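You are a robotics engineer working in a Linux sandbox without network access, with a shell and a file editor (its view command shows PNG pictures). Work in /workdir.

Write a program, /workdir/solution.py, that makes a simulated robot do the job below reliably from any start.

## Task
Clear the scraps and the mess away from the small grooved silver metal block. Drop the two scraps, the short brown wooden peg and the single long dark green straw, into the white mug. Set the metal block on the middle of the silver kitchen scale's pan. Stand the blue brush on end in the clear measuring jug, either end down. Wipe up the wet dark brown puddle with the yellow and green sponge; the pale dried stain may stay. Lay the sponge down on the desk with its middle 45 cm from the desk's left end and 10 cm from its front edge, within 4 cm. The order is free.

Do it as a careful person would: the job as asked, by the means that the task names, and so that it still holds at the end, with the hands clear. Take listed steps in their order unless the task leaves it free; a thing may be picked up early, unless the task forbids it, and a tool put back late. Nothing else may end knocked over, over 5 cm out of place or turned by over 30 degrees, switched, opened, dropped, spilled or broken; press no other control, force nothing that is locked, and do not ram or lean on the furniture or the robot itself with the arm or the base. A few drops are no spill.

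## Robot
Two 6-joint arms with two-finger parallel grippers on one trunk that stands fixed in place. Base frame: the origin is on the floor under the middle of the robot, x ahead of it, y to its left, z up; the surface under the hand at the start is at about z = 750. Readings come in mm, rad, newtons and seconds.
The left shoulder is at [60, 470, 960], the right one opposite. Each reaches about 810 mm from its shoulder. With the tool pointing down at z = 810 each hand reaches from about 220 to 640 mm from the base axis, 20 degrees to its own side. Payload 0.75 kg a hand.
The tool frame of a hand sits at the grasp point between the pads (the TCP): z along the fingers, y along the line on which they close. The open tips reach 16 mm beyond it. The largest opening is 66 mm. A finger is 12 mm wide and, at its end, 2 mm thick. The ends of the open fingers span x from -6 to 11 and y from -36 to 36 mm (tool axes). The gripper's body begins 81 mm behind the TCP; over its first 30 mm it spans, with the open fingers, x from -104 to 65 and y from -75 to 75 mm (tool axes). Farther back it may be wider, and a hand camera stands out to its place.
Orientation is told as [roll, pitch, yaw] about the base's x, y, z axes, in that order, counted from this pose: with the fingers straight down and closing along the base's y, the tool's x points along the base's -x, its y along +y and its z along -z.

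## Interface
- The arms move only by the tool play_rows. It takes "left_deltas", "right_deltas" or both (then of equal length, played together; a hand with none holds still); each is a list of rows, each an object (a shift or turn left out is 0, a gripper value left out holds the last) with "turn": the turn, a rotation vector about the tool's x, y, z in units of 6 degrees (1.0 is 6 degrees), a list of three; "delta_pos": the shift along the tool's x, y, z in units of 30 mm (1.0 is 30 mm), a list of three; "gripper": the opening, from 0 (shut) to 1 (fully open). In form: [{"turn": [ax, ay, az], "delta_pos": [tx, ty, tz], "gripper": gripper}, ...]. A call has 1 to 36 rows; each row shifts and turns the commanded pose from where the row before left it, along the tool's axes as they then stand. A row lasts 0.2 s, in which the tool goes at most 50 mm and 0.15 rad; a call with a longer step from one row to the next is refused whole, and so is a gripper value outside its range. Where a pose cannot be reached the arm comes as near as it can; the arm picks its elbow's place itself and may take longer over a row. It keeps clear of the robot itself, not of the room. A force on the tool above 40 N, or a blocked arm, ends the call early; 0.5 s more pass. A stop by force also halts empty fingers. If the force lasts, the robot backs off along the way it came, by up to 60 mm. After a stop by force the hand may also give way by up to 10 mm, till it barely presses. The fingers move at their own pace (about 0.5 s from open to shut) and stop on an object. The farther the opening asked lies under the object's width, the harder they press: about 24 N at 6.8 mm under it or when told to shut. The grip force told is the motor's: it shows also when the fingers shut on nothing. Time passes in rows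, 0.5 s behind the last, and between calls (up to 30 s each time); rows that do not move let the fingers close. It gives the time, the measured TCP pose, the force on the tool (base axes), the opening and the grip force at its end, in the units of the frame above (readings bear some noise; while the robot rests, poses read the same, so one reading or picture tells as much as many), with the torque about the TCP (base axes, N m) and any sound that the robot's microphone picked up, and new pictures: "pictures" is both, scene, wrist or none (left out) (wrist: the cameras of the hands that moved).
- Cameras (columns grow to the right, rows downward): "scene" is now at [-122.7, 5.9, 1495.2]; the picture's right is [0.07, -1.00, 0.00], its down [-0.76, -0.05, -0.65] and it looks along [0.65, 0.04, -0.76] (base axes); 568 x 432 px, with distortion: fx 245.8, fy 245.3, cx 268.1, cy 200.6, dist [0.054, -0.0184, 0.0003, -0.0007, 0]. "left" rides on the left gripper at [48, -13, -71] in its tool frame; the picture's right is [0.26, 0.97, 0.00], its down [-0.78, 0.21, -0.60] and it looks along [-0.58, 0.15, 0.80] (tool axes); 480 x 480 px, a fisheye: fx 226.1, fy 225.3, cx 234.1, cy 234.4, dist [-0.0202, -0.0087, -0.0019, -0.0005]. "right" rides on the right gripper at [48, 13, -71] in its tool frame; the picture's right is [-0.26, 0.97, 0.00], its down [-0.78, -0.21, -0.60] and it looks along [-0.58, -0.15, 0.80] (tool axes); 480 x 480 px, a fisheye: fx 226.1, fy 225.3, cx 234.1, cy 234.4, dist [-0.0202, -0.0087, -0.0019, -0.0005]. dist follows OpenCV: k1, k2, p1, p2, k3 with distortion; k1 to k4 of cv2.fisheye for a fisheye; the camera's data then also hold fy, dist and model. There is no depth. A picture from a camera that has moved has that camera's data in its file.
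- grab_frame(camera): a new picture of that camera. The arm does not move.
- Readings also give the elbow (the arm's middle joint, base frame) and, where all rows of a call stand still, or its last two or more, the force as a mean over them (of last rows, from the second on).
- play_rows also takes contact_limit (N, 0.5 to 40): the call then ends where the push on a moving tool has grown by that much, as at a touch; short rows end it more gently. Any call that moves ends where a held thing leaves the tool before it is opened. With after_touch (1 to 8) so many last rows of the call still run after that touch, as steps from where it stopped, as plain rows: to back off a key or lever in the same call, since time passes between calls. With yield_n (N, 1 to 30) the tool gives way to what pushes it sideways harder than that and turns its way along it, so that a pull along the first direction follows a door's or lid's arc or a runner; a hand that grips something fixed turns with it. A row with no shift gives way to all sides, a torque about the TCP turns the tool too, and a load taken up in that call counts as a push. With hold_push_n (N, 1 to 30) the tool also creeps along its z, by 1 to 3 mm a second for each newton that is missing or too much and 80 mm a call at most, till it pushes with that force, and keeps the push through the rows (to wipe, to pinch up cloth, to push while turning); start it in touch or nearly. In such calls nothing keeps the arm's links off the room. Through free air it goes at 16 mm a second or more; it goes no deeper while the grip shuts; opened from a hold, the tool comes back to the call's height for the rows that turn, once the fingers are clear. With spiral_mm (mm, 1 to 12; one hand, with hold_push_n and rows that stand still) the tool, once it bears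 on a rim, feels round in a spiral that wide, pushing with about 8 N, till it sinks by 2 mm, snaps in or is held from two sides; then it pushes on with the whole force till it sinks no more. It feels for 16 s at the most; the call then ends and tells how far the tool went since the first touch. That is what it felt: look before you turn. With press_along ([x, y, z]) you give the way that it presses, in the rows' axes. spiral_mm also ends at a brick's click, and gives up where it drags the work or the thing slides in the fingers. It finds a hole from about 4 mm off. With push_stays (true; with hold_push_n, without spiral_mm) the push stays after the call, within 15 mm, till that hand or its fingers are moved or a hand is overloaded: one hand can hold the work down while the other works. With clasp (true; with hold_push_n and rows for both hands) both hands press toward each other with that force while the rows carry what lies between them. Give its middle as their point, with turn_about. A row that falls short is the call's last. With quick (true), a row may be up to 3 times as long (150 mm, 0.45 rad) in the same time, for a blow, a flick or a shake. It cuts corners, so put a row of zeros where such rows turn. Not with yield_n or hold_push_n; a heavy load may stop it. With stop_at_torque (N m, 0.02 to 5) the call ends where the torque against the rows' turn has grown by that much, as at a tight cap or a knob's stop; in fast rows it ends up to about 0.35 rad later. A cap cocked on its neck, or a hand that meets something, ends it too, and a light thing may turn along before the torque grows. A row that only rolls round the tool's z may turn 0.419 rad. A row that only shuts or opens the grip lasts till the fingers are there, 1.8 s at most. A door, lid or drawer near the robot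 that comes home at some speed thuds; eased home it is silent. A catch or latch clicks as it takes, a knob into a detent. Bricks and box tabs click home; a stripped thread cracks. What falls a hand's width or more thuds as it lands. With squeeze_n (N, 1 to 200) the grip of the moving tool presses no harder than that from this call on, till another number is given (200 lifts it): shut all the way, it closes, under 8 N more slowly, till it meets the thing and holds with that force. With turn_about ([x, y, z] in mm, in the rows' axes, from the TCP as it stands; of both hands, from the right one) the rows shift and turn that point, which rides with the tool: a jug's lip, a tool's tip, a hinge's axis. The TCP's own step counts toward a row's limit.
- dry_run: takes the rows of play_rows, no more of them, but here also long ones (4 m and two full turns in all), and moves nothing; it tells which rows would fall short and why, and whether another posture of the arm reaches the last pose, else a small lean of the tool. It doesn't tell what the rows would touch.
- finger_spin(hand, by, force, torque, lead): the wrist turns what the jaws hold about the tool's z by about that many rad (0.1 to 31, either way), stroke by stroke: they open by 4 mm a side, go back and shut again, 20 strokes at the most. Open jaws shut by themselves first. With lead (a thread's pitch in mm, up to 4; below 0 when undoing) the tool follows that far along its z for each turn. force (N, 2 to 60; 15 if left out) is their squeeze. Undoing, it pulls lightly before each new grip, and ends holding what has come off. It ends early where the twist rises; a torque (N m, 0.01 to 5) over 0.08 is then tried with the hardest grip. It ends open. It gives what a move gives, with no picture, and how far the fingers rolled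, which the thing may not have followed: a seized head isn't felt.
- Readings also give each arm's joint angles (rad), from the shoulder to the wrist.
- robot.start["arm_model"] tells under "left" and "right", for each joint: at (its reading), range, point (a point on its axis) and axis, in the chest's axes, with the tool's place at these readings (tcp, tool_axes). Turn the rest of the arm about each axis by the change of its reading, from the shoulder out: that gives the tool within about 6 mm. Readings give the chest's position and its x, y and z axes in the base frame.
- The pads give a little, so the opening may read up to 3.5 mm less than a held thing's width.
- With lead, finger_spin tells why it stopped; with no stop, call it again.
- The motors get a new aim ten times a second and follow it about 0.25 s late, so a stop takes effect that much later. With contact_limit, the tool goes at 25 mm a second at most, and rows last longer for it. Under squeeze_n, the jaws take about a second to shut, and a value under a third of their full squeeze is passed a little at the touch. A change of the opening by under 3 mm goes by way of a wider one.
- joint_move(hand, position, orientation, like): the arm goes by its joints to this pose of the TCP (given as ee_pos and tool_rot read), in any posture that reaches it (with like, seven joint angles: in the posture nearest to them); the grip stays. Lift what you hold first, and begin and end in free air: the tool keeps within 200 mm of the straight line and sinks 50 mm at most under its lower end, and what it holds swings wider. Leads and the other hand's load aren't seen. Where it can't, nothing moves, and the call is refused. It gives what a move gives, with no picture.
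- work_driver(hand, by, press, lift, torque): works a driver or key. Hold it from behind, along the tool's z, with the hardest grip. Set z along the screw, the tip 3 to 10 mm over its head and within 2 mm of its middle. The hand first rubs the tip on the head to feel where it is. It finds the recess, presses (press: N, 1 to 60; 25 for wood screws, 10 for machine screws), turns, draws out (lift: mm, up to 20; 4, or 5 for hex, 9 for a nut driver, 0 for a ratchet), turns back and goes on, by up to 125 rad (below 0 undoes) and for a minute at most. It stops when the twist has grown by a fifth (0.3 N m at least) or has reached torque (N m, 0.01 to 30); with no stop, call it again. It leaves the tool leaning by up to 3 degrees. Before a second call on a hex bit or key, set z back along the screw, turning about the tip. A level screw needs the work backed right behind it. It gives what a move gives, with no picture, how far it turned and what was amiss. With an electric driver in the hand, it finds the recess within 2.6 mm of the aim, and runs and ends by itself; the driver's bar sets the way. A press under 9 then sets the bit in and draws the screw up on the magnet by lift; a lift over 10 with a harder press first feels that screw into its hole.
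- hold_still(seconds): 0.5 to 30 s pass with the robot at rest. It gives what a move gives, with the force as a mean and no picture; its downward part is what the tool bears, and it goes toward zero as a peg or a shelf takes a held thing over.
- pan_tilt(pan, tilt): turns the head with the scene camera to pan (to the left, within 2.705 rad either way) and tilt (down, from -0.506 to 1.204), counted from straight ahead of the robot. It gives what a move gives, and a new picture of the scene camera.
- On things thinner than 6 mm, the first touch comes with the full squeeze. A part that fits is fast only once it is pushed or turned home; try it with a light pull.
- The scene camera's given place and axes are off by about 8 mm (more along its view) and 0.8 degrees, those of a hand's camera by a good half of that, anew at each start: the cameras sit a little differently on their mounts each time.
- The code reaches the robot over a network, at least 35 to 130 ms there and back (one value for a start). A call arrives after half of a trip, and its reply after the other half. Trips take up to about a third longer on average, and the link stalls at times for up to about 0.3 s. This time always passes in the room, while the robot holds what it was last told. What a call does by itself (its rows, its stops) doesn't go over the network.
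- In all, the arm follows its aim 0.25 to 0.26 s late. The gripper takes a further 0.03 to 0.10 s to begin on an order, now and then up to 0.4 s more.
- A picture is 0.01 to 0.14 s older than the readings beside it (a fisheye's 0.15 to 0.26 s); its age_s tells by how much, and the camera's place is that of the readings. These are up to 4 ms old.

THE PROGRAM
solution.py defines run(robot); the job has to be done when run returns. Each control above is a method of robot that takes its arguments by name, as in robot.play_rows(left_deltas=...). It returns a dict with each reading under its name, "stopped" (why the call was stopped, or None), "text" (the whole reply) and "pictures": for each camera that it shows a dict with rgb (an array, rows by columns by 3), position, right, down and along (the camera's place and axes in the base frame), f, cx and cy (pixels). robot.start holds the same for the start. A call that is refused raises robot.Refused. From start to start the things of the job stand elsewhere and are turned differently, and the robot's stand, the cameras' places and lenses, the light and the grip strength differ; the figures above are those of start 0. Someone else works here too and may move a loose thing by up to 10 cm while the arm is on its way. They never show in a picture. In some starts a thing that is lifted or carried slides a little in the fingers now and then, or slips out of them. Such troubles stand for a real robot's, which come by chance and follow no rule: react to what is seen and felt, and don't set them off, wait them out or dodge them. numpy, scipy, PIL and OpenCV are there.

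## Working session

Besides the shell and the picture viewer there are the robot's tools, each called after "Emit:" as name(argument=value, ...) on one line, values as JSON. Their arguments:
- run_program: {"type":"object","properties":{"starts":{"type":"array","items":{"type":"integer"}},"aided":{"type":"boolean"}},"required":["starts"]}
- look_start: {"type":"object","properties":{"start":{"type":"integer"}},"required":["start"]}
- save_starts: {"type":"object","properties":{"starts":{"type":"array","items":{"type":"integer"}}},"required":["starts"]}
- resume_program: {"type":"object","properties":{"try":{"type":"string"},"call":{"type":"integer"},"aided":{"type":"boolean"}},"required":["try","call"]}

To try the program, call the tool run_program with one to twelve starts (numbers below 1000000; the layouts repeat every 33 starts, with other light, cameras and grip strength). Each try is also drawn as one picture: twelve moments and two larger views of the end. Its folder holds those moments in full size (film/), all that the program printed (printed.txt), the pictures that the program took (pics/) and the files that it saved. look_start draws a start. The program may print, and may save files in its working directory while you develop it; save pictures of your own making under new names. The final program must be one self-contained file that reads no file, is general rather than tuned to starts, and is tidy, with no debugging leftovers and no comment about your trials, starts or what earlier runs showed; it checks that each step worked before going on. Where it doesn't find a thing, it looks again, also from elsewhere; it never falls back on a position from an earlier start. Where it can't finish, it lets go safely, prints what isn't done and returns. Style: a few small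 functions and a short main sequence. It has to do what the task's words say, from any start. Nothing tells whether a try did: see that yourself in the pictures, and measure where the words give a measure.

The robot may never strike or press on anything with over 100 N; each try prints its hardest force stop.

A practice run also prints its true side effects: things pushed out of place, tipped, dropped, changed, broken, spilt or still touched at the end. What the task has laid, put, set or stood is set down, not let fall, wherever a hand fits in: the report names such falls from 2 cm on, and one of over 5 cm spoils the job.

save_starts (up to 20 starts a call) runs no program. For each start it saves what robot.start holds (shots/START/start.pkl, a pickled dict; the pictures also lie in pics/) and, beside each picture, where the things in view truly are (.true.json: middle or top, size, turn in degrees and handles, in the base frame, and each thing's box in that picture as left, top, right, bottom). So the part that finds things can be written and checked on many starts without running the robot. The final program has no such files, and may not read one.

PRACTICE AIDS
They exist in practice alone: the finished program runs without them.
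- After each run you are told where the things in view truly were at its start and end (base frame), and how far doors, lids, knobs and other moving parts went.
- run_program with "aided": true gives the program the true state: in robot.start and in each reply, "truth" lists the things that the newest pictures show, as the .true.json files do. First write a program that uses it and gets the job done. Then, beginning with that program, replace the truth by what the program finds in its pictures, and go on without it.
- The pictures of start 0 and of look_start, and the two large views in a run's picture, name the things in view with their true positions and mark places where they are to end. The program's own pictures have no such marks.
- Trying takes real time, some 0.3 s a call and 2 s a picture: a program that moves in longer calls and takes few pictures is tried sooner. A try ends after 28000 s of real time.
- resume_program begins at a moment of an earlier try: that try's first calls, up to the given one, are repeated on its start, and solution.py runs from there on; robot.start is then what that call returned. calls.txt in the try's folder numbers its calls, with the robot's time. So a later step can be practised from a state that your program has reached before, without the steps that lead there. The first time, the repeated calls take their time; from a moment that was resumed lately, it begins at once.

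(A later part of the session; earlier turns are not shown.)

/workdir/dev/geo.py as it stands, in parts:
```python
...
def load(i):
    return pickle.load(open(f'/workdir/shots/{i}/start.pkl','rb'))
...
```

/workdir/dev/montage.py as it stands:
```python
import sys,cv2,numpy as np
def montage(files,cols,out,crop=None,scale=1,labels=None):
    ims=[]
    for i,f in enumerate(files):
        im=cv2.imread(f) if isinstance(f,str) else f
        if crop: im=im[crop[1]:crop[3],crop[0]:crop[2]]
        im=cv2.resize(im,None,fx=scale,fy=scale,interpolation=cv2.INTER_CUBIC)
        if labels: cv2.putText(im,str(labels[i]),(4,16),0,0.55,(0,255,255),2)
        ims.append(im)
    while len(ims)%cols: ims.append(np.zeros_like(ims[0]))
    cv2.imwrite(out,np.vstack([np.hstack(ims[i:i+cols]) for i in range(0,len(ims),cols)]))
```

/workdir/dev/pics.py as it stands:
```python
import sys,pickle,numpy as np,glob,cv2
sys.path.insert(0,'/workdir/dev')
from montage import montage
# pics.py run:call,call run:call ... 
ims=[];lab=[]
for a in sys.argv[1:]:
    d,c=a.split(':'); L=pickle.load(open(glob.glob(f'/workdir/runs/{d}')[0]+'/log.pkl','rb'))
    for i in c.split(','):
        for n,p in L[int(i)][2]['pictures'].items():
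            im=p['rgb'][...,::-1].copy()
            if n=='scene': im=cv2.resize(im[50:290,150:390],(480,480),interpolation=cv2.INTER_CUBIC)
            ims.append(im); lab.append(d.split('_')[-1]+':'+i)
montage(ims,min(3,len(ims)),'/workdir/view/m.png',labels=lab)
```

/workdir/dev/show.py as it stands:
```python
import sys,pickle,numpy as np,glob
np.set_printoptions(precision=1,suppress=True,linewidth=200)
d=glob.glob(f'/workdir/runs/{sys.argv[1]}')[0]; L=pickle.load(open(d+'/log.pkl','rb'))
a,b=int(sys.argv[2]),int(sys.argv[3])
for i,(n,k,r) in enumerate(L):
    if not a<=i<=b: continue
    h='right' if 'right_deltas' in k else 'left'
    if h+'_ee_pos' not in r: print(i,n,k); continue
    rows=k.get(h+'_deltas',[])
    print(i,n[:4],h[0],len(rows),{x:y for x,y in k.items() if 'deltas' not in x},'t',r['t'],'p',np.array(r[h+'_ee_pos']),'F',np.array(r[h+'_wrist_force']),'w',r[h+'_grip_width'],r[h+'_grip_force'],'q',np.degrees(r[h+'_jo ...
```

View /workdir/view/m.png

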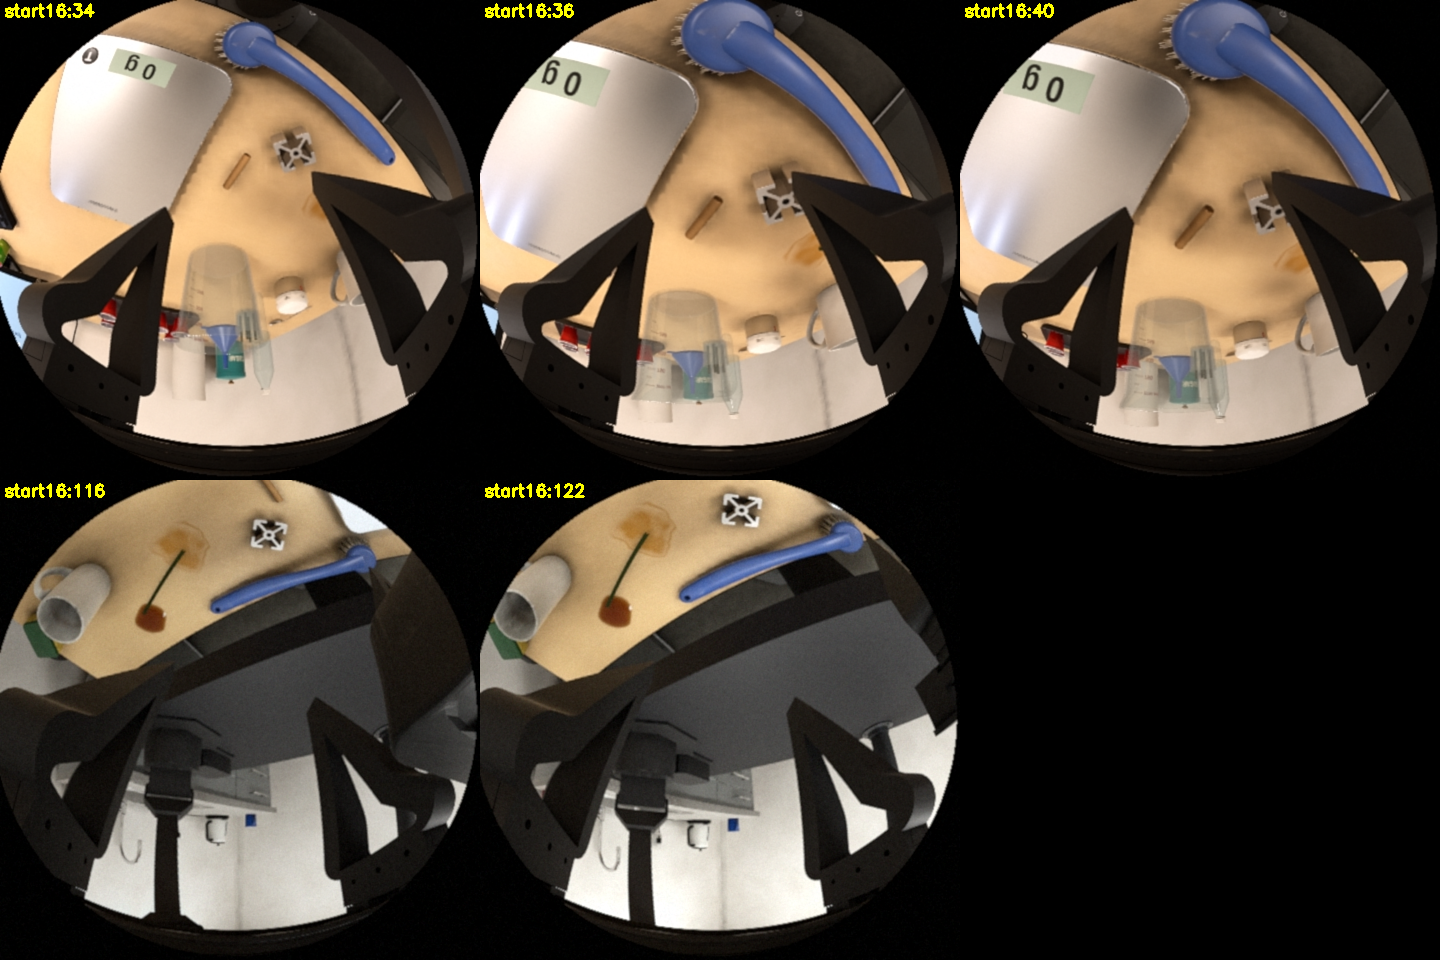

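```bash
cd /workdir && python - <<'EOF'
import pickle,collections,re
for s in (16,20,22):
    L=pickle.load(open(f'/workdir/runs/015_start{s}/log.pkl','rb'))
    if s==16:
        for i in (28,29,32,46): print(i,[l for l in L[i][2]['text'].split('\n') if not re.match(r'(left|right)[_ ]|chest|head|t:',l)], [k for k in L[i][2] if not k.startswith(('left_','right_'))])
        print(L[0][2]['arm_model']['left']['range'])
    C=collections.Counter()
    for n,k,r in L[1:]:
        for l in r['text'].split('\n'):
            if not re.match(r'(left|right)[_ ]|chest|head|t:',l): C[re.sub(r'[-\d.]+','N',l)[:200]]+=1
    print(s,C.most_common(12))
EOF
```

```text
28 [] ['stopped', 'text', 't', 'left hand out of reach, approached as far as the arm can', "left joints allow a turn about the tool's z of", 'chest position', 'chest axes', 'head pan, tilt', 'pictures']
29 [] ['stopped', 'text', 't', 'left hand out of reach, approached as far as the arm can', "left joints allow a turn about the tool's z of", 'chest position', 'chest axes', 'head pan, tilt', 'pictures']
32 [] ['stopped', 'text', 't', 'right hand out of reach, approached as far as the arm can', "right joints allow a turn about the tool's z of", 'chest position', 'chest axes', 'head pan, tilt', 'pictures']
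46 [] ['stopped', 'text', 't', 'right hand out of reach, approached as far as the arm can', "right joints allow a turn about the tool's z of", 'chest position', 'chest axes', 'head pan, tilt', 'pictures']
[[-3.05433, 3.05433], [-1.81514, 1.22173], [0.0, 0.0], [0.03491, 3.10669], [-3.05433, 3.05433], [-1.8326, 2.19911], [-3.05433, 3.05433]]
16 [('taken', 55), ('the right wrist leant on something, up to N N', 5)]
20 [('taken', 30), ('stopped in row N (left hand): the held thing left the tool; the commanded pose is now the measured one', 16)]
22 [('stops so far: N, the hardest at N N', 279), ('taken', 44), ('stopped in row N (left hand): the force on the tool passed its limit at N N (the readings are from after the stop); the commanded pose is now the measured one', 2), ('stopped in row N (left hand): the held thing left the tool; the commanded pose is now the measured one', 2)]
```

```bash
cd /workdir && python - <<'EOF'
import pickle,collections,re
for s in (16,20,22):
    L=pickle.load(open(f'/workdir/runs/015_start{s}/log.pkl','rb'))
    C=collections.defaultdict(list)
    for i,(n,k,r) in enumerate(L[1:],1):
        for key in r:
            if not key.startswith(('left_','right_','chest','head','t','pictures','stopped')) and 'allow' not in key: C[key].append(i)
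    print(s,{k:v[:14] for k,v in C.items()})
    if s==16:
        for i in (28,32): print([l for l in L[i][2]['text'].split('\n') if 'reach' in l], L[i][2]['left hand out of reach, approached as far as the arm can' if i==28 else 'right hand out of reach, approached as far as the arm can'])
        print([i for i,(n,k,r) in enumerate(L) if 'leant' in r.get('text','')])
EOF
python dev/show.py 015_start22 120 129 | cut -c1-130;  python dev/show.py 015_start22 236 240 | cut -c1-130; python dev/pics.py 015_start22:8,12,103,165,219,238
```

```text
16 {'left hand out of reach, approached as far as the arm can': [28, 29, 114, 117, 120, 123, 124, 127, 130, 131, 134, 135, 137, 139], 'right hand out of reach, approached as far as the arm can': [32, 46, 49, 67, 70, 71, 73, 75, 77, 94, 97, 98, 111, 225]}
['left hand out of reach, approached as far as the arm can: row 8 (row 8: joint 5 at its end (1 is at the shoulder); short by 10.0 mm and 0.0 rad)'] row 8 (row 8: joint 5 at its end (1 is at the shoulder); short by 10.0 mm and 0.0 rad)
['right hand out of reach, approached as far as the arm can: row 19 (row 19: the arm would meet the other arm; short by 27.0 mm and 0.052 rad)'] row 19 (row 19: the arm would meet the other arm; short by 27.0 mm and 0.052 rad)
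[135, 137, 181, 187, 193]
20 {}
22 {'stops so far': [128, 129, 130, 131, 132, 133, 135, 137, 138, 139, 140, 141, 142, 143], 'left hand out of reach, approached as far as the arm can': [232, 236, 239, 246]}
120 grab_frame {'camera': 'left'}
121 play l 3 {} t 228.8 p [330.  239.3 811.3] F [ 2.  -1.3  5.5] w 25.5 0.0 q [ 43.  25. 107.  -5.  62. -12.] 
122 play l 3 {} t 230.0 p [329.2 239.7 783.2] F [ 1.7 -1.8  7.2] w 25.5 0.1 q [ 43.  29. 108.  -5.  58. -12.] 
123 play l 1 {} t 230.8 p [329.1 240.  778.8] F [-0.3 -0.2  6. ] w 25.5 0.1 q [ 43.  30. 108.  -5.  57. -12.] 
124 play l 1 {} t 231.6 p [328.5 240.3 775.5] F [-3.4  2.2  5.8] w 25.5 0.1 q [ 43.  30. 108.  -5.  57. -12.] 
125 play l 1 {} t 232.4 p [327.6 241.  771.2] F [-9.3  7.7  6.2] w 25.5 0.0 q [ 43.  31. 108.  -5.  57. -12.] 
126 play l 1 {} t 233.2 p [327.9 241.1 770.7] F [-15.8  14.6  14.1] w 25.8 1.3 q [ 43.  31. 108.  -5.  57. -12.] 
127 play l 1 {} t 234.0 p [328.2 240.9 770.6] F [-20.4  18.   21.1] w 26.4 2.3 q [ 43.  31. 107.  -5.  57. -12.] 
128 play l 1 {} t 235.1 p [329.7 241.3 770.8] F [ 1.9 -2.2  2.1] w 29.3 0.1 q [ 43.  31. 107.  -5.  58. -12.] stopped in row 1 (le
129 play l 23 {} t 240.3 p [ 246.2  597.9 1076.9] F [-9.1 -6.6 -7.1] w 26.4 0.0 q [-35. -25. 111.   1.  95. -36.] 
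236 play l 10 {} t 422.2 p [311.1 488.4 813.3] F [ 3.8 -4.7  7.5] w 65.8 0.0 q [  -6.    1.  144.    4.   30. -171.] 
237 play l 2 {} t 423.2 p [312.5 488.6 786.3] F [-0.8 -3.   8.3] w 65.8 0.1 q [  -6.    7.  144.    4.   24. -171.] 
238 grab_frame {'camera': 'left'}
239 play l 6 {} t 426.1 p [305.1 476.3 766.9] F [-8.9 -2.   1. ] w 65.8 0.1 q [  -5.   11.  148.   14.   16. -170.] stopped in row
240 play l 36 {} t 433.9 p [ 252.3  600.9 1074.3] F [-3.3 -3.4 -9.9] w 65.8 0.1 q [-35. -23. 110.   1.  94. -35.] 
```

View /workdir/view/m.png

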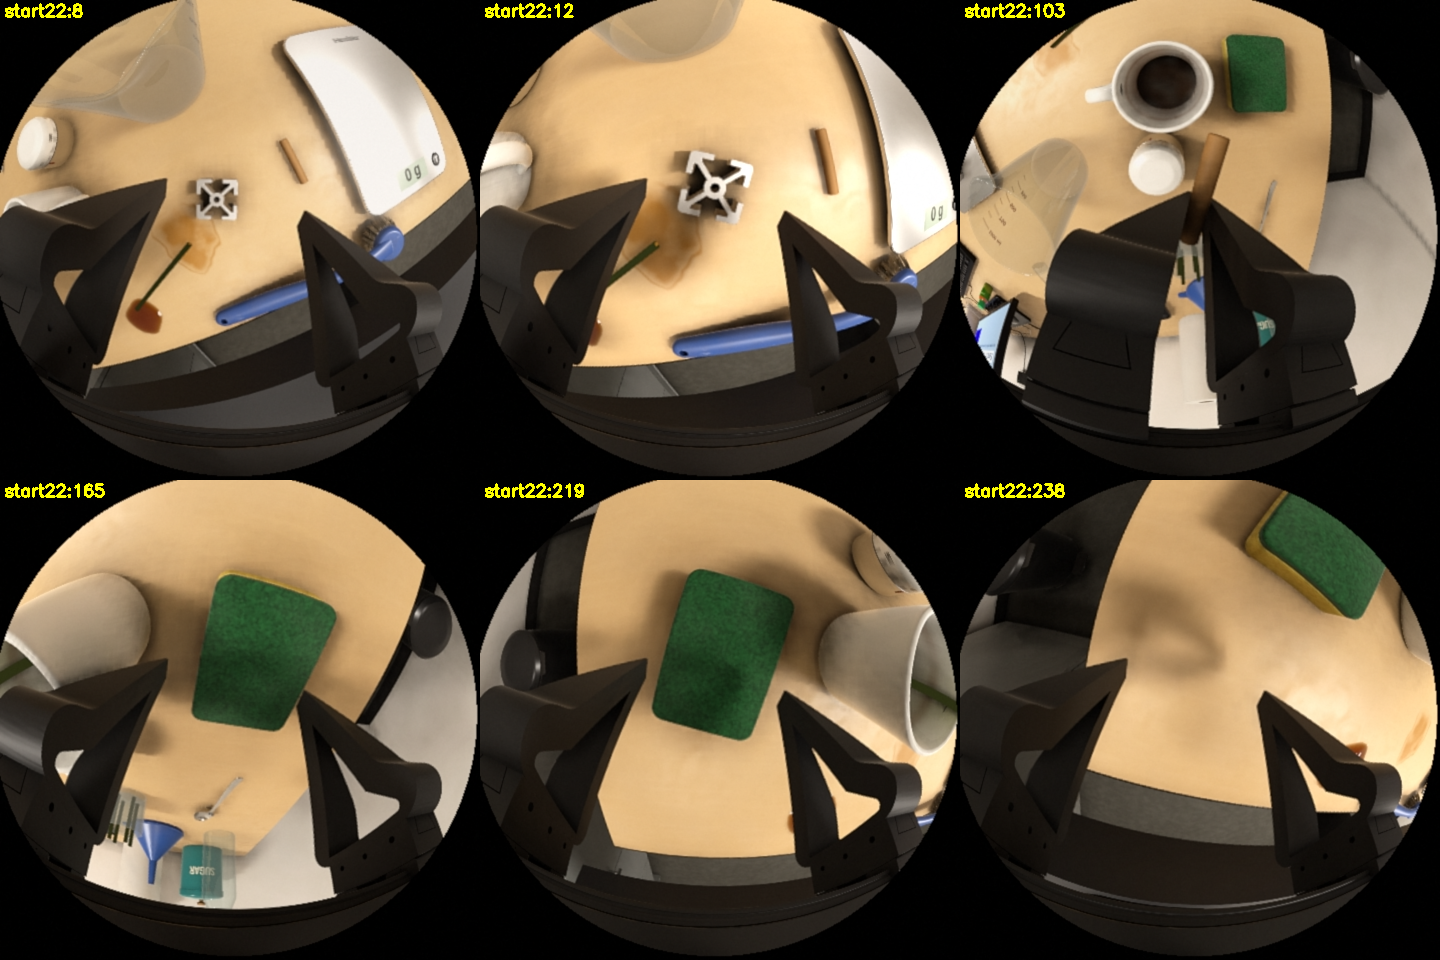

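```bash
cd /workdir && cat dev/align2.py dev/kin.py; python - <<'EOF'
import pickle,re
L=pickle.load(open('/workdir/runs/015_start22/log.pkl','rb'))
for i in (232,236,239,246): print(i,[l for l in L[i][2]['text'].split('\n') if 'reach' in l])
EOF
python dev/show.py 015_start22 229 236 | cut -c1-130
```

```text
import sys; sys.path.insert(0,'/workdir/dev')
from align import *
from scipy.spatial import cKDTree
# edge model (start-0 desk frame): points, tangents, channel, sign
def seg(a,b,n,z): 
    t=np.linspace(0,1,n)[:,None]; a=np.r_[a,z];b=np.r_[b,z]; return a+t*(b-a),np.tile((b-a)/np.linalg.norm(b-a),(n,1))
def contour_from_ref():
    c=pickle.load(open('/workdir/dev/ref.pkl','rb'))
    im=topview(c,z=751,x=(240,330),y=(230,330),res=.25).astype(float)
    m=(im[...,1]<125).astype(np.uint8); m=cv2.morphologyEx(m,cv2.MORPH_OPEN,cv2.getStructuringElement(2,(41,41)))
    k=max(cv2.findContours(m,0,1)[0],key=len)[:,0].astype(float); k=gaussian_filter(k,(6,0),mode='wrap')
    P=np.c_[330-k[:,1]*.25,330-k[:,0]*.25,np.full(len(k),751)]; T=np.roll(P,-3,0)-np.roll(P,3,0); T/=np.linalg.norm(T,axis=1)[:,None]
    return P[::20],T[::20]
PUD=contour_from_ref()
def rect(c,yaw,sx,sy,z,n,inset=0.):
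    a=np.radians(yaw);u=np.array([np.cos(a),np.sin(a)]);v=np.array([-u[1],u[0]]);c=np.array(c[:2],float);o=[]
    for (d,e,s,t) in((u,v,sx,sy),(v,-u,sy,sx),(-u,-v,sx,sy),(-v,u,sy,sx)):
        o.append(seg(c+d*s/2-e*(t/2-inset),c+d*s/2+e*(t/2-inset),n,z))
    return o
def model(T,o):
    M=[]
    def add(ps,w,kind): M.append((ps[0],ps[1],np.full(len(ps[0]),w),np.full(len(ps[0]),kind)))
    sh=lambda ps:(ps[0]+o,ps[1])
    add(sh(seg((210,490),(210,-250),60,750)),1,0); add(sh(seg((220,500),(600,500),30,750)),1,0)
    for s in rect((380,-110),0,220,170,768,14,14): add(sh(s),1,0)
    add(sh(PUD),.7,2)
    u=np.array([np.cos(np.radians(110)),np.sin(np.radians(110))]); add(sh(seg([319,218]-u*55,[319,218]+u*30,14,753)),1,1)
    e=np.array([319,218])-u*61; v=np.array([u[1],-u[0]]); add(sh(seg(e-v*.5,e+v*.5,5,754)),1,3)
    b=T['aluminium offcut']
    for s in rect(b['centre'],b['yaw'],38,38,770,2,5): add(s,2,4)
    s=T['sponge']; k=np.array(s['corners'])[:,:2]; d=k[1]-k[0]; L=np.linalg.norm(d)
    for s in rect(s['centre'],np.degrees(np.arctan2(d[1],d[0])),*((90,60) if L>75 else (60,90)),782,5,12): add(s,.5,5)
    return [np.concatenate([m[i] for m in M]) for i in range(4)]
def solve(c,hand,T,o,x0=None):
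    P,Tg,W,K=model(T,o); rgb=c['rgb'].astype(float); l=np.log(rgb+12)
    ch={0:l[...,0]-l[...,2],1:l[...,0],2:l[...,1],3:l[...,0],4:l[...,2],5:l[...,1]-l[...,0]}
    bad=fingers(c,hand); x=np.zeros(6) if x0 is None else x0
    for it,R in enumerate((26,18,12,7,4,3,2.5)):
        k=moved(c,x); uv=project(k,P); t=project(k,P+Tg)-uv; t/=np.linalg.norm(t,axis=1)[:,None]; n=np.c_[-t[:,1],t[:,0]]
        ok=(uv>2).all(1)&(uv<477).all(1); ok[ok]&=bad[uv[ok,1].astype(int),uv[ok,0].astype(int)]==0
        if it<3: ok&=(K!=4)&(K!=3)
        s=np.arange(-R,R+.01,.25); S=uv[:,None]+s[None,:,None]*n[:,None]; off=np.zeros(len(P)); st=np.zeros(len(P))
        for kind in ch:
            i=K==kind; im=gaussian_filter(ch[kind],.8)
            f=lambda d:map_coordinates(im,[(S[i]+d*n[i,None])[...,1],(S[i]+d*n[i,None])[...,0]],order=1)
            g=np.minimum(f(5),f(-5))-f(0) if kind==1 else np.abs(f(1)-f(-1))
            if kind==1: g=gaussian_filter(g,(0,4))
            g=g*(1-map_coordinates(bad.astype(float),[S[i][...,1],S[i][...,0]],order=0,cval=1))
            j=g.argmax(1); off[i]=s[j]; st[i]=g.max(1)*((j>0)&(j<len(s)-1))
        ok&=st>.12; tgt=uv+off[:,None]*n
        f=lambda x:np.r_[(((project(moved(c,x),P[ok])-tgt[ok])*n[ok]).sum(1)*W[ok]),x[:3]/(4 if it<2 else 30),x[3:]/10]
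        r=least_squares(f,x,loss='cauchy',f_scale=max(.4,R/8)); x=r.x
    e=np.abs(r.fun[:-6]); cov=np.linalg.inv(r.jac.T@r.jac)
    return x,(e<.8).sum(),len(e),np.sqrt(np.diag(cov))*.4
if __name__=='__main__':
    out=[]
    for d in sys.argv[1:]:
        L=pickle.load(open(f'runs/{d}/log.pkl','rb')); T=things(L[0][1]); o=np.array(T['desk front strip']['top'])-[340,-450,750]
        for t,r in L[2:]:
            if 'cmd' not in r or not r.get('pictures'): continue
            h=r['cmd'][0]; c=r['pictures'][h]; x,g,n,sd=solve(c,h,T,o)
            p,R=pose(r,h); Q=Rot.from_rotvec(np.radians(x[3:])).as_matrix(); dt=c['position']+x[:3]+Q@(p-c['position'])-p
            q=np.array(r[h+'_joint angles']); az=-q[0] if h=='left' else q[0]; A=Rot.from_euler('z',-az).as_matrix()
            out.append((d,h,q,p,R,x,dt,g,n,sd))
            if '-q' not in d: print(d[4:],h[0],'roll%5.0f'%np.degrees(q[6]),'tcp(rad,tan,z)',A@dt,'rot',A@x[3:],'tool',R.T@dt,g,n,'sd',sd[[0,2,3]].round(1))
    pickle.dump(out,open('dev/poses.pkl','wb'))
import numpy as np
from scipy.spatial.transform import Rotation as Rot
class Kin:
    def __init__(s,start,h):
        m=start['arm_model'][h]; s.J=[i for i in range(7) if m['range'][i][1]>m['range'][i][0]]
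        c=np.array(start['chest position'])
        s.at=np.array(m['at'])[s.J]; s.pt=np.array(m['point'])[s.J]+c; s.ax=np.array(m['axis'])[s.J]; s.ax/=np.linalg.norm(s.ax,axis=1)[:,None]
        s.rng=np.array(m['range'])[s.J]; s.tcp=np.array(m['tcp'])+c; s.R=np.array(m['tool_axes']).T
        u,_,v=np.linalg.svd(s.R); s.R=u@v
    def fk(s,q):
        R=np.eye(3);t=np.zeros(3);A=[];P=[]
        for i in range(6):
            A.append(R@s.ax[i]);P.append(R@s.pt[i]+t)
            Ri=Rot.from_rotvec(s.ax[i]*(q[i]-s.at[i])).as_matrix()
            t=t+R@(s.pt[i]-Ri@s.pt[i]);R=R@Ri
        p=R@s.tcp+t;A=np.array(A);P=np.array(P)
        return p,R@s.R,np.vstack([np.cross(A,p-P).T,A.T])
    def ik(s,p,R,q):
        q=np.array(q,float)
        for _ in range(50):
            pp,RR,J=s.fk(q); e=np.r_[p-pp,200*Rot.from_matrix(R@RR.T).as_rotvec()]
            if np.linalg.norm(e)<0.01: break
            J=J*np.array([1,1,1,200,200,200])[:,None]
            q+=np.clip(np.linalg.solve(J.T@J+4*np.eye(6),J.T@e),-.3,.3)
        return q,np.linalg.norm(e)
232 ['left hand out of reach, approached as far as the arm can: row 7 (row 7: joint 6 at its end (1 is at the shoulder); short by 20.0 mm and 0.017 rad)']
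236 ['left hand out of reach, approached as far as the arm can: row 10 (row 10: joint 6 at its end (1 is at the shoulder); short by 29.0 mm and 0.035 rad)']
239 ['left hand out of reach, approached as far as the arm can: row 6 (row 6: joint 6 at its end (1 is at the shoulder); short by 12.0 mm and 0.017 rad)']
246 ["left hand out of reach, approached as far as the arm can: row 6 (row 6: the arm would meet the robot's body; short by 12.0 mm and 0.0 rad)"]
229 play l 1 {} t 404.4 p [423.9 444.5 790.7] F [ 3.6 -3.2  7.4] w 65.8 0.1 q [   5.   17.  129.   -3.   20. -173.] 
230 play l 3 {} t 406.3 p [423.7 445.2 790. ] F [-0.6 -3.   3. ] w 45.8 0.1 q [   4.   17.  129.   -2.   19. -172.] 
231 play l 3 {} t 407.6 p [422.9 445.3 789.5] F [-4.8 -2.8  4. ] w 65.5 0.1 q [   4.   17.  129.   -2.   19. -172.] 
232 play l 36 {} t 409.6 p [419.  443.4 963.2] F [  0.9  -2.2 -10.8] w 65.8 0.0 q [   5.   -5.  115.   -2.   57. -171.] 
233 play l 4 {} t 411.0 p [448.1 434.7 982.4] F [-15.    2.7  -4.4] w 65.8 0.0 q [   6.   -0.  106.   -2.   61. -151.] 
234 pan_ l 0 {'pan': 0.3, 'tilt': 0.92} t 412.1 p [448.5 434.6 982.7] F [-14.    2.6  -4.2] w 65.8 0.0 q [   6.   -0.  106.   -2. 
235 play l 3 {} t 419.6 p [449.7 433.8 983.9] F [-8.   1.6 -2.7] w 65.8 0.0 q [   6.   -0.  106.   -2.   62. -151.] 
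236 play l 10 {} t 422.2 p [311.1 488.4 813.3] F [ 3.8 -4.7  7.5] w 65.8 0.0 q [  -6.    1.  144.    4.   30. -171.] 
```

```bash
cd /workdir && wc -l src/*.py && cat src/a_head.py src/c_move.py
```

```text
   50 src/a_head.py
  319 src/b_see.py
  208 src/c_move.py
  392 src/d_job.py
  969 total
"""Tidies the desk: scraps into the mug, block onto the scale, puddle wiped, sponge laid down, brush into the jug.

The head camera finds the things and checks each result; a hand's own camera guides the last
centimetres.  Lengths are in mm and angles in degrees, in the base frame, unless told otherwise.
"""
from collections import namedtuple
from copy import copy

import cv2
import numpy as np
from scipy import ndimage
from scipy.spatial.transform import Rotation

DESK = 750.0
RIM = 94.0  # the mug's height
UP = np.array([0.0, 0.0, 1.0])
WORK_AREA = ((190, 720), (-330, 590))


def ramp(value, low, high):
    """0 at low, 1 at high, and straight in between."""
    return np.clip((value - low) / (high - low), 0, 1)


def heading(angle):
    return np.array([np.cos(np.radians(angle)), np.sin(np.radians(angle)), 0.0])


def bearing(vector):
    return np.degrees(np.arctan2(vector[1], vector[0]))


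def wrap(angle, period=360):
    return (angle + period / 2) % period - period / 2


def gap(a, b):
    """The level distance of two points."""
    return np.hypot(a[0] - b[0], a[1] - b[1])


def turn_about_z(angle):
    return Rotation.from_euler("z", angle, degrees=True).as_matrix()


def grid(*axes):
    """Every combination of the given values, one a row."""
    return np.stack(np.meshgrid(*axes, indexing="ij"), -1).reshape(-1, len(axes)).astype(float)


# ---------------------------------------------------------------- moving
# A pose is (x, y, z, angle, lean): the fingers close across the heading angle, and lean toward it.

OPEN = 66.0
NOTHING = np.zeros((0, 3))
Plan = namedtuple("Plan", "merit poses detail")


class Setback(Exception):
    """A step did not go as it should."""


def tool_axes(pose):
    return Rotation.from_euler("ZY", [pose[3], -pose[4]], degrees=True).as_matrix() @ np.diag([-1.0, 1.0, -1.0])


def pose_with(point, place, angle, lean):
    """The pose that brings a point of the tool's frame to a place."""
    return np.array([*(place - tool_axes([0, 0, 0, angle, lean]) @ point), angle, lean])


def shifted(pose, shift):
    return np.array(pose, float) + [*shift, 0, 0]


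def raised(pose, height):
    return shifted(pose, height * UP)


def hand_points(opening):
    """Points on the fingers, their rail, the two cameras and the wrist, in the tool's frame."""
    fingers = [(x, side * (opening / 2 + thick), z) for side in (1, -1)
               for z, thick, ends in ((16, 3, (-5, 10)), (0, 11, (-11, 13)), (-25, 21, (-18, 17)), (-55, 28, (-26, 20)))
               for x in ends]
    return np.vstack([fingers, grid([-35, 28], [-75, -50, -25, 0, 25, 50, 75], [-77]), grid([-104, -70], [-22, 22], [-81, -125]),
                      grid([65], [-28, 0, 28], [-64, -90]), circle(50, -130, 8), circle(45, -200, 8)])


def clearance(pose, points, posts):
    """How far points of the tool's frame keep from upright posts, each (x, y, radius, top)."""
    points = pose[:3] + points @ tool_axes(pose).T
    beside = np.linalg.norm(points[:, None, :2] - posts[:, :2], axis=-1) - posts[:, 2]
    return np.maximum(beside, points[:, None, 2] - posts[:, 3]).min()


class Arm:
    """One arm. It keeps track of the pose that it was told, which the soft joints trail by some millimetres."""
    LINK, HAND, REACH = 303.0, 200.0, 592.0

    def __init__(self, robot, side):
        self.robot, self.side = robot, side
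        self.shoulder = np.add(robot.start["chest position"], robot.start["arm_model"][side]["point"][1])
        self.lag = np.zeros(3)
        self.mount, self.mount_score = None, 0
        self.offsets, self.floor = [], 0.0
        self.load, self.picked_at = NOTHING, None
        self.read(robot.start)
        self.aim_where_it_is()

    def read(self, reply):
        self.position = np.array(reply[self.side + "_ee_pos"], float)
        self.axes = Rotation.from_euler("xyz", reply[self.side + "_tool_rot"]).as_matrix() @ np.diag([-1.0, 1.0, -1.0])
        self.opening = reply[self.side + "_grip_width"]
        self.squeeze = reply[self.side + "_grip_force"]

    def holds(self):
        return len(self.load) > 0 and self.opening > 2 and self.squeeze > 1.5

    def offset(self):
        """From a place as the head camera tells it to the same place as this arm reads it, learnt at each grasp."""
        return np.array([*np.median(self.offsets or [[0, 0]], 0), self.floor])

    def aim_where_it_is(self):
        angle = bearing(self.axes[:, 1]) - 90
        lean = np.degrees(np.arctan2(self.axes[:, 2] @ heading(angle), -self.axes[2, 2]))
        self.aim, self.aim_axes = self.unwound([*self.position, angle, lean]), self.axes

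    def to_wrist(self, pose):
        return pose[:3] - self.HAND * tool_axes(pose)[:, 2] - self.shoulder

    def swivel(self, pose):
        """How far the hand is turned from the way that the arm points."""
        return wrap(pose[3] - bearing(self.to_wrist(pose)))

    def unwound(self, pose):
        """The same pose, with its angle within half a turn of the way that the arm points."""
        pose = np.array(pose, float)
        pose[3] = bearing(self.to_wrist(pose)) + self.swivel(pose)
        return pose

    def within_reach(self, pose):
        wrist = self.to_wrist(pose)
        excess = np.hypot(*wrist[:2]) - np.sqrt(self.REACH ** 2 - wrist[2] ** 2)
        return shifted(pose, -max(excess, 0) * heading(bearing(wrist)))

    def strain(self, pose):
        """0 for an easy pose, more near the arm's limits or with the wrist stretched out, and infinite beyond them."""
        wrist = self.to_wrist(pose)
        distance, waist = np.linalg.norm(wrist), bearing(wrist)
        if not 170 < distance < self.REACH - 4 or abs(self.swivel(pose)) > 168:
            return np.inf
        slope = np.arcsin(wrist[2] / distance) - np.arccos(distance / 2 / self.LINK)
        forearm, fingers = np.cos(slope) * heading(waist) + np.sin(slope) * UP, tool_axes(pose)[:, 2]
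        bend = np.degrees(np.arccos(forearm @ fingers))
        hinge = np.cross(forearm, fingers)
        twist = np.degrees(np.arctan2(np.linalg.norm(np.cross(hinge, heading(waist + 90))), hinge @ heading(waist + 90)))
        if not 14 < bend < 118 or twist > 140:
            return np.inf
        return 12 * ramp(distance, 550, self.REACH) + 12 * ramp(bend, 26, 14) + 8 * ramp(twist, 90, 140)

    def line(self, start, end, step):
        """Poses along the way from start to end, in steps that the arm can follow."""
        change = end - start
        count = np.ceil(max(np.linalg.norm(change[:3]) / step, np.linalg.norm(change[3:]) / 6, 1))
        return [self.within_reach(start + change * (i + 1) / count) for i in range(int(count))]

    def play(self, rows, **options):
        reply = self.robot.play_rows(**{self.side + "_deltas": rows}, **options)
        self.read(reply)
        return reply

    def follow(self, *poses, step=30):
        """Goes through the poses in straight lines."""
        corners = [self.aim] + [self.unwound(pose) for pose in poses]
        way = [pose for start, end in zip(corners, corners[1:]) for pose in self.line(start, end, step)]
        for first in range(0, len(way), 36):
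            rows = []
            for pose in way[first:first + 36]:
                turn = Rotation.from_matrix(self.aim_axes.T @ tool_axes(pose)).as_rotvec(degrees=True)
                rows.append({"turn": list(turn / 6), "delta_pos": list((pose - self.aim)[:3] @ self.aim_axes / 30)})
                self.aim, self.aim_axes = pose, tool_axes(pose)
            reply = self.play(rows)
            if reply["stopped"]:
                self.aim_where_it_is()
                raise Setback(f"the {self.side} arm was stopped: {reply['stopped']}")

    def settle(self, pose):
        """Comes down onto a pose, where friction is least fickle, and learns how far it stays behind its aim."""
        aim = shifted(pose, self.lag)
        self.follow(raised(aim, max(self.aim[2] - aim[2], 28)), aim)
        self.lag = np.clip(self.aim[:3] - self.position, -15, 15)

    def lower(self, pose, above, below=0):
        """Goes down to a pose, and up to below past it, feeling its way from above; tells whether it touched.

        A touch shows in the tool staying behind its aim, which tells more than the force does with these joints.
        """
        def step(down, most):
            sideways = np.clip(0.7 * (pose - [*self.position, 0, 0])[:2], -most, most)
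            self.follow(shifted(self.aim, [*sideways, -down]), step=12)
            return self.position[2] - self.aim[2]
        free = step(max(self.position[2] - pose[2] - above, 3), 4)
        while self.position[2] > pose[2] - below + 1:
            behind = step(min(3, self.position[2] - pose[2] + below), 1.5)
            if behind > free + 3:
                return True
        return False

    def grip(self, opening):
        self.play([{"gripper": opening / OPEN}, {}, {}])

    def release(self, opening=OPEN):
        self.grip(opening)
        self.load = NOTHING

    def look(self):
        """The hand camera's view. Where the open finger tips show well, they tell how the camera sits on its mount."""
        view = View(self.robot.grab_frame(camera=self.side)["pictures"][self.side])
        in_tool = view.told_in(self.position, self.axes)
        tips = find(in_tool, OPEN_TIPS, (0, 0, 16), 9, depth=1.5) if self.opening > OPEN - 1 else None
        if tips and tips.score > self.mount_score:
            self.mount, self.mount_score = in_tool.position - tips.at + 16 * UP, tips.score
        if self.mount_score:
            view.position = self.position + self.axes @ self.mount
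        return view

    def shape(self):
        return np.vstack([hand_points(self.opening), self.load])

    def travel(self, pose, posts):
        """Rises as far as the things in the way need, and goes over to above the pose."""
        pose, shape = self.unwound(pose), self.shape()
        for height in np.arange(pose[2], 1250, 20):
            start, end = raised(self.aim, max(height - self.aim[2], 0)), raised(pose, height - pose[2])
            if min(clearance(passing, shape, posts) for passing in [start] + self.line(start, end, 20)) > 45:
                break
        self.follow(start, end)

    def park(self):
        """Rises, and goes to the side, out of the head camera's way."""
        pose = np.array([250, 600 if self.side == "left" else -450, 1080, 0, 0])
        if not np.allclose(self.aim, pose):
            self.follow(raised(self.aim, max(1060 - self.aim[2], 0)), pose)

    def choose(self, options, shape, posts):
        """Of options, each (cost, poses, detail), the one that is easiest and leaves most room, as a plan."""
        def plan(cost, poses, detail):
            cost += max(self.strain(pose) for pose in poses)
            room = min(clearance(pose, shape, posts) for pose in poses) if np.isfinite(cost) else 0
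            return Plan(min(room, 30) + 2 * min(room, 10) - cost, poses, detail)
        return max((plan(*option) for option in options), key=lambda candidate: candidate.merit)

    def within_limits(self, plan):
        if not np.isfinite(plan.merit):
            raise Setback(f"the {self.side} arm does not reach that far")
        return plan
```

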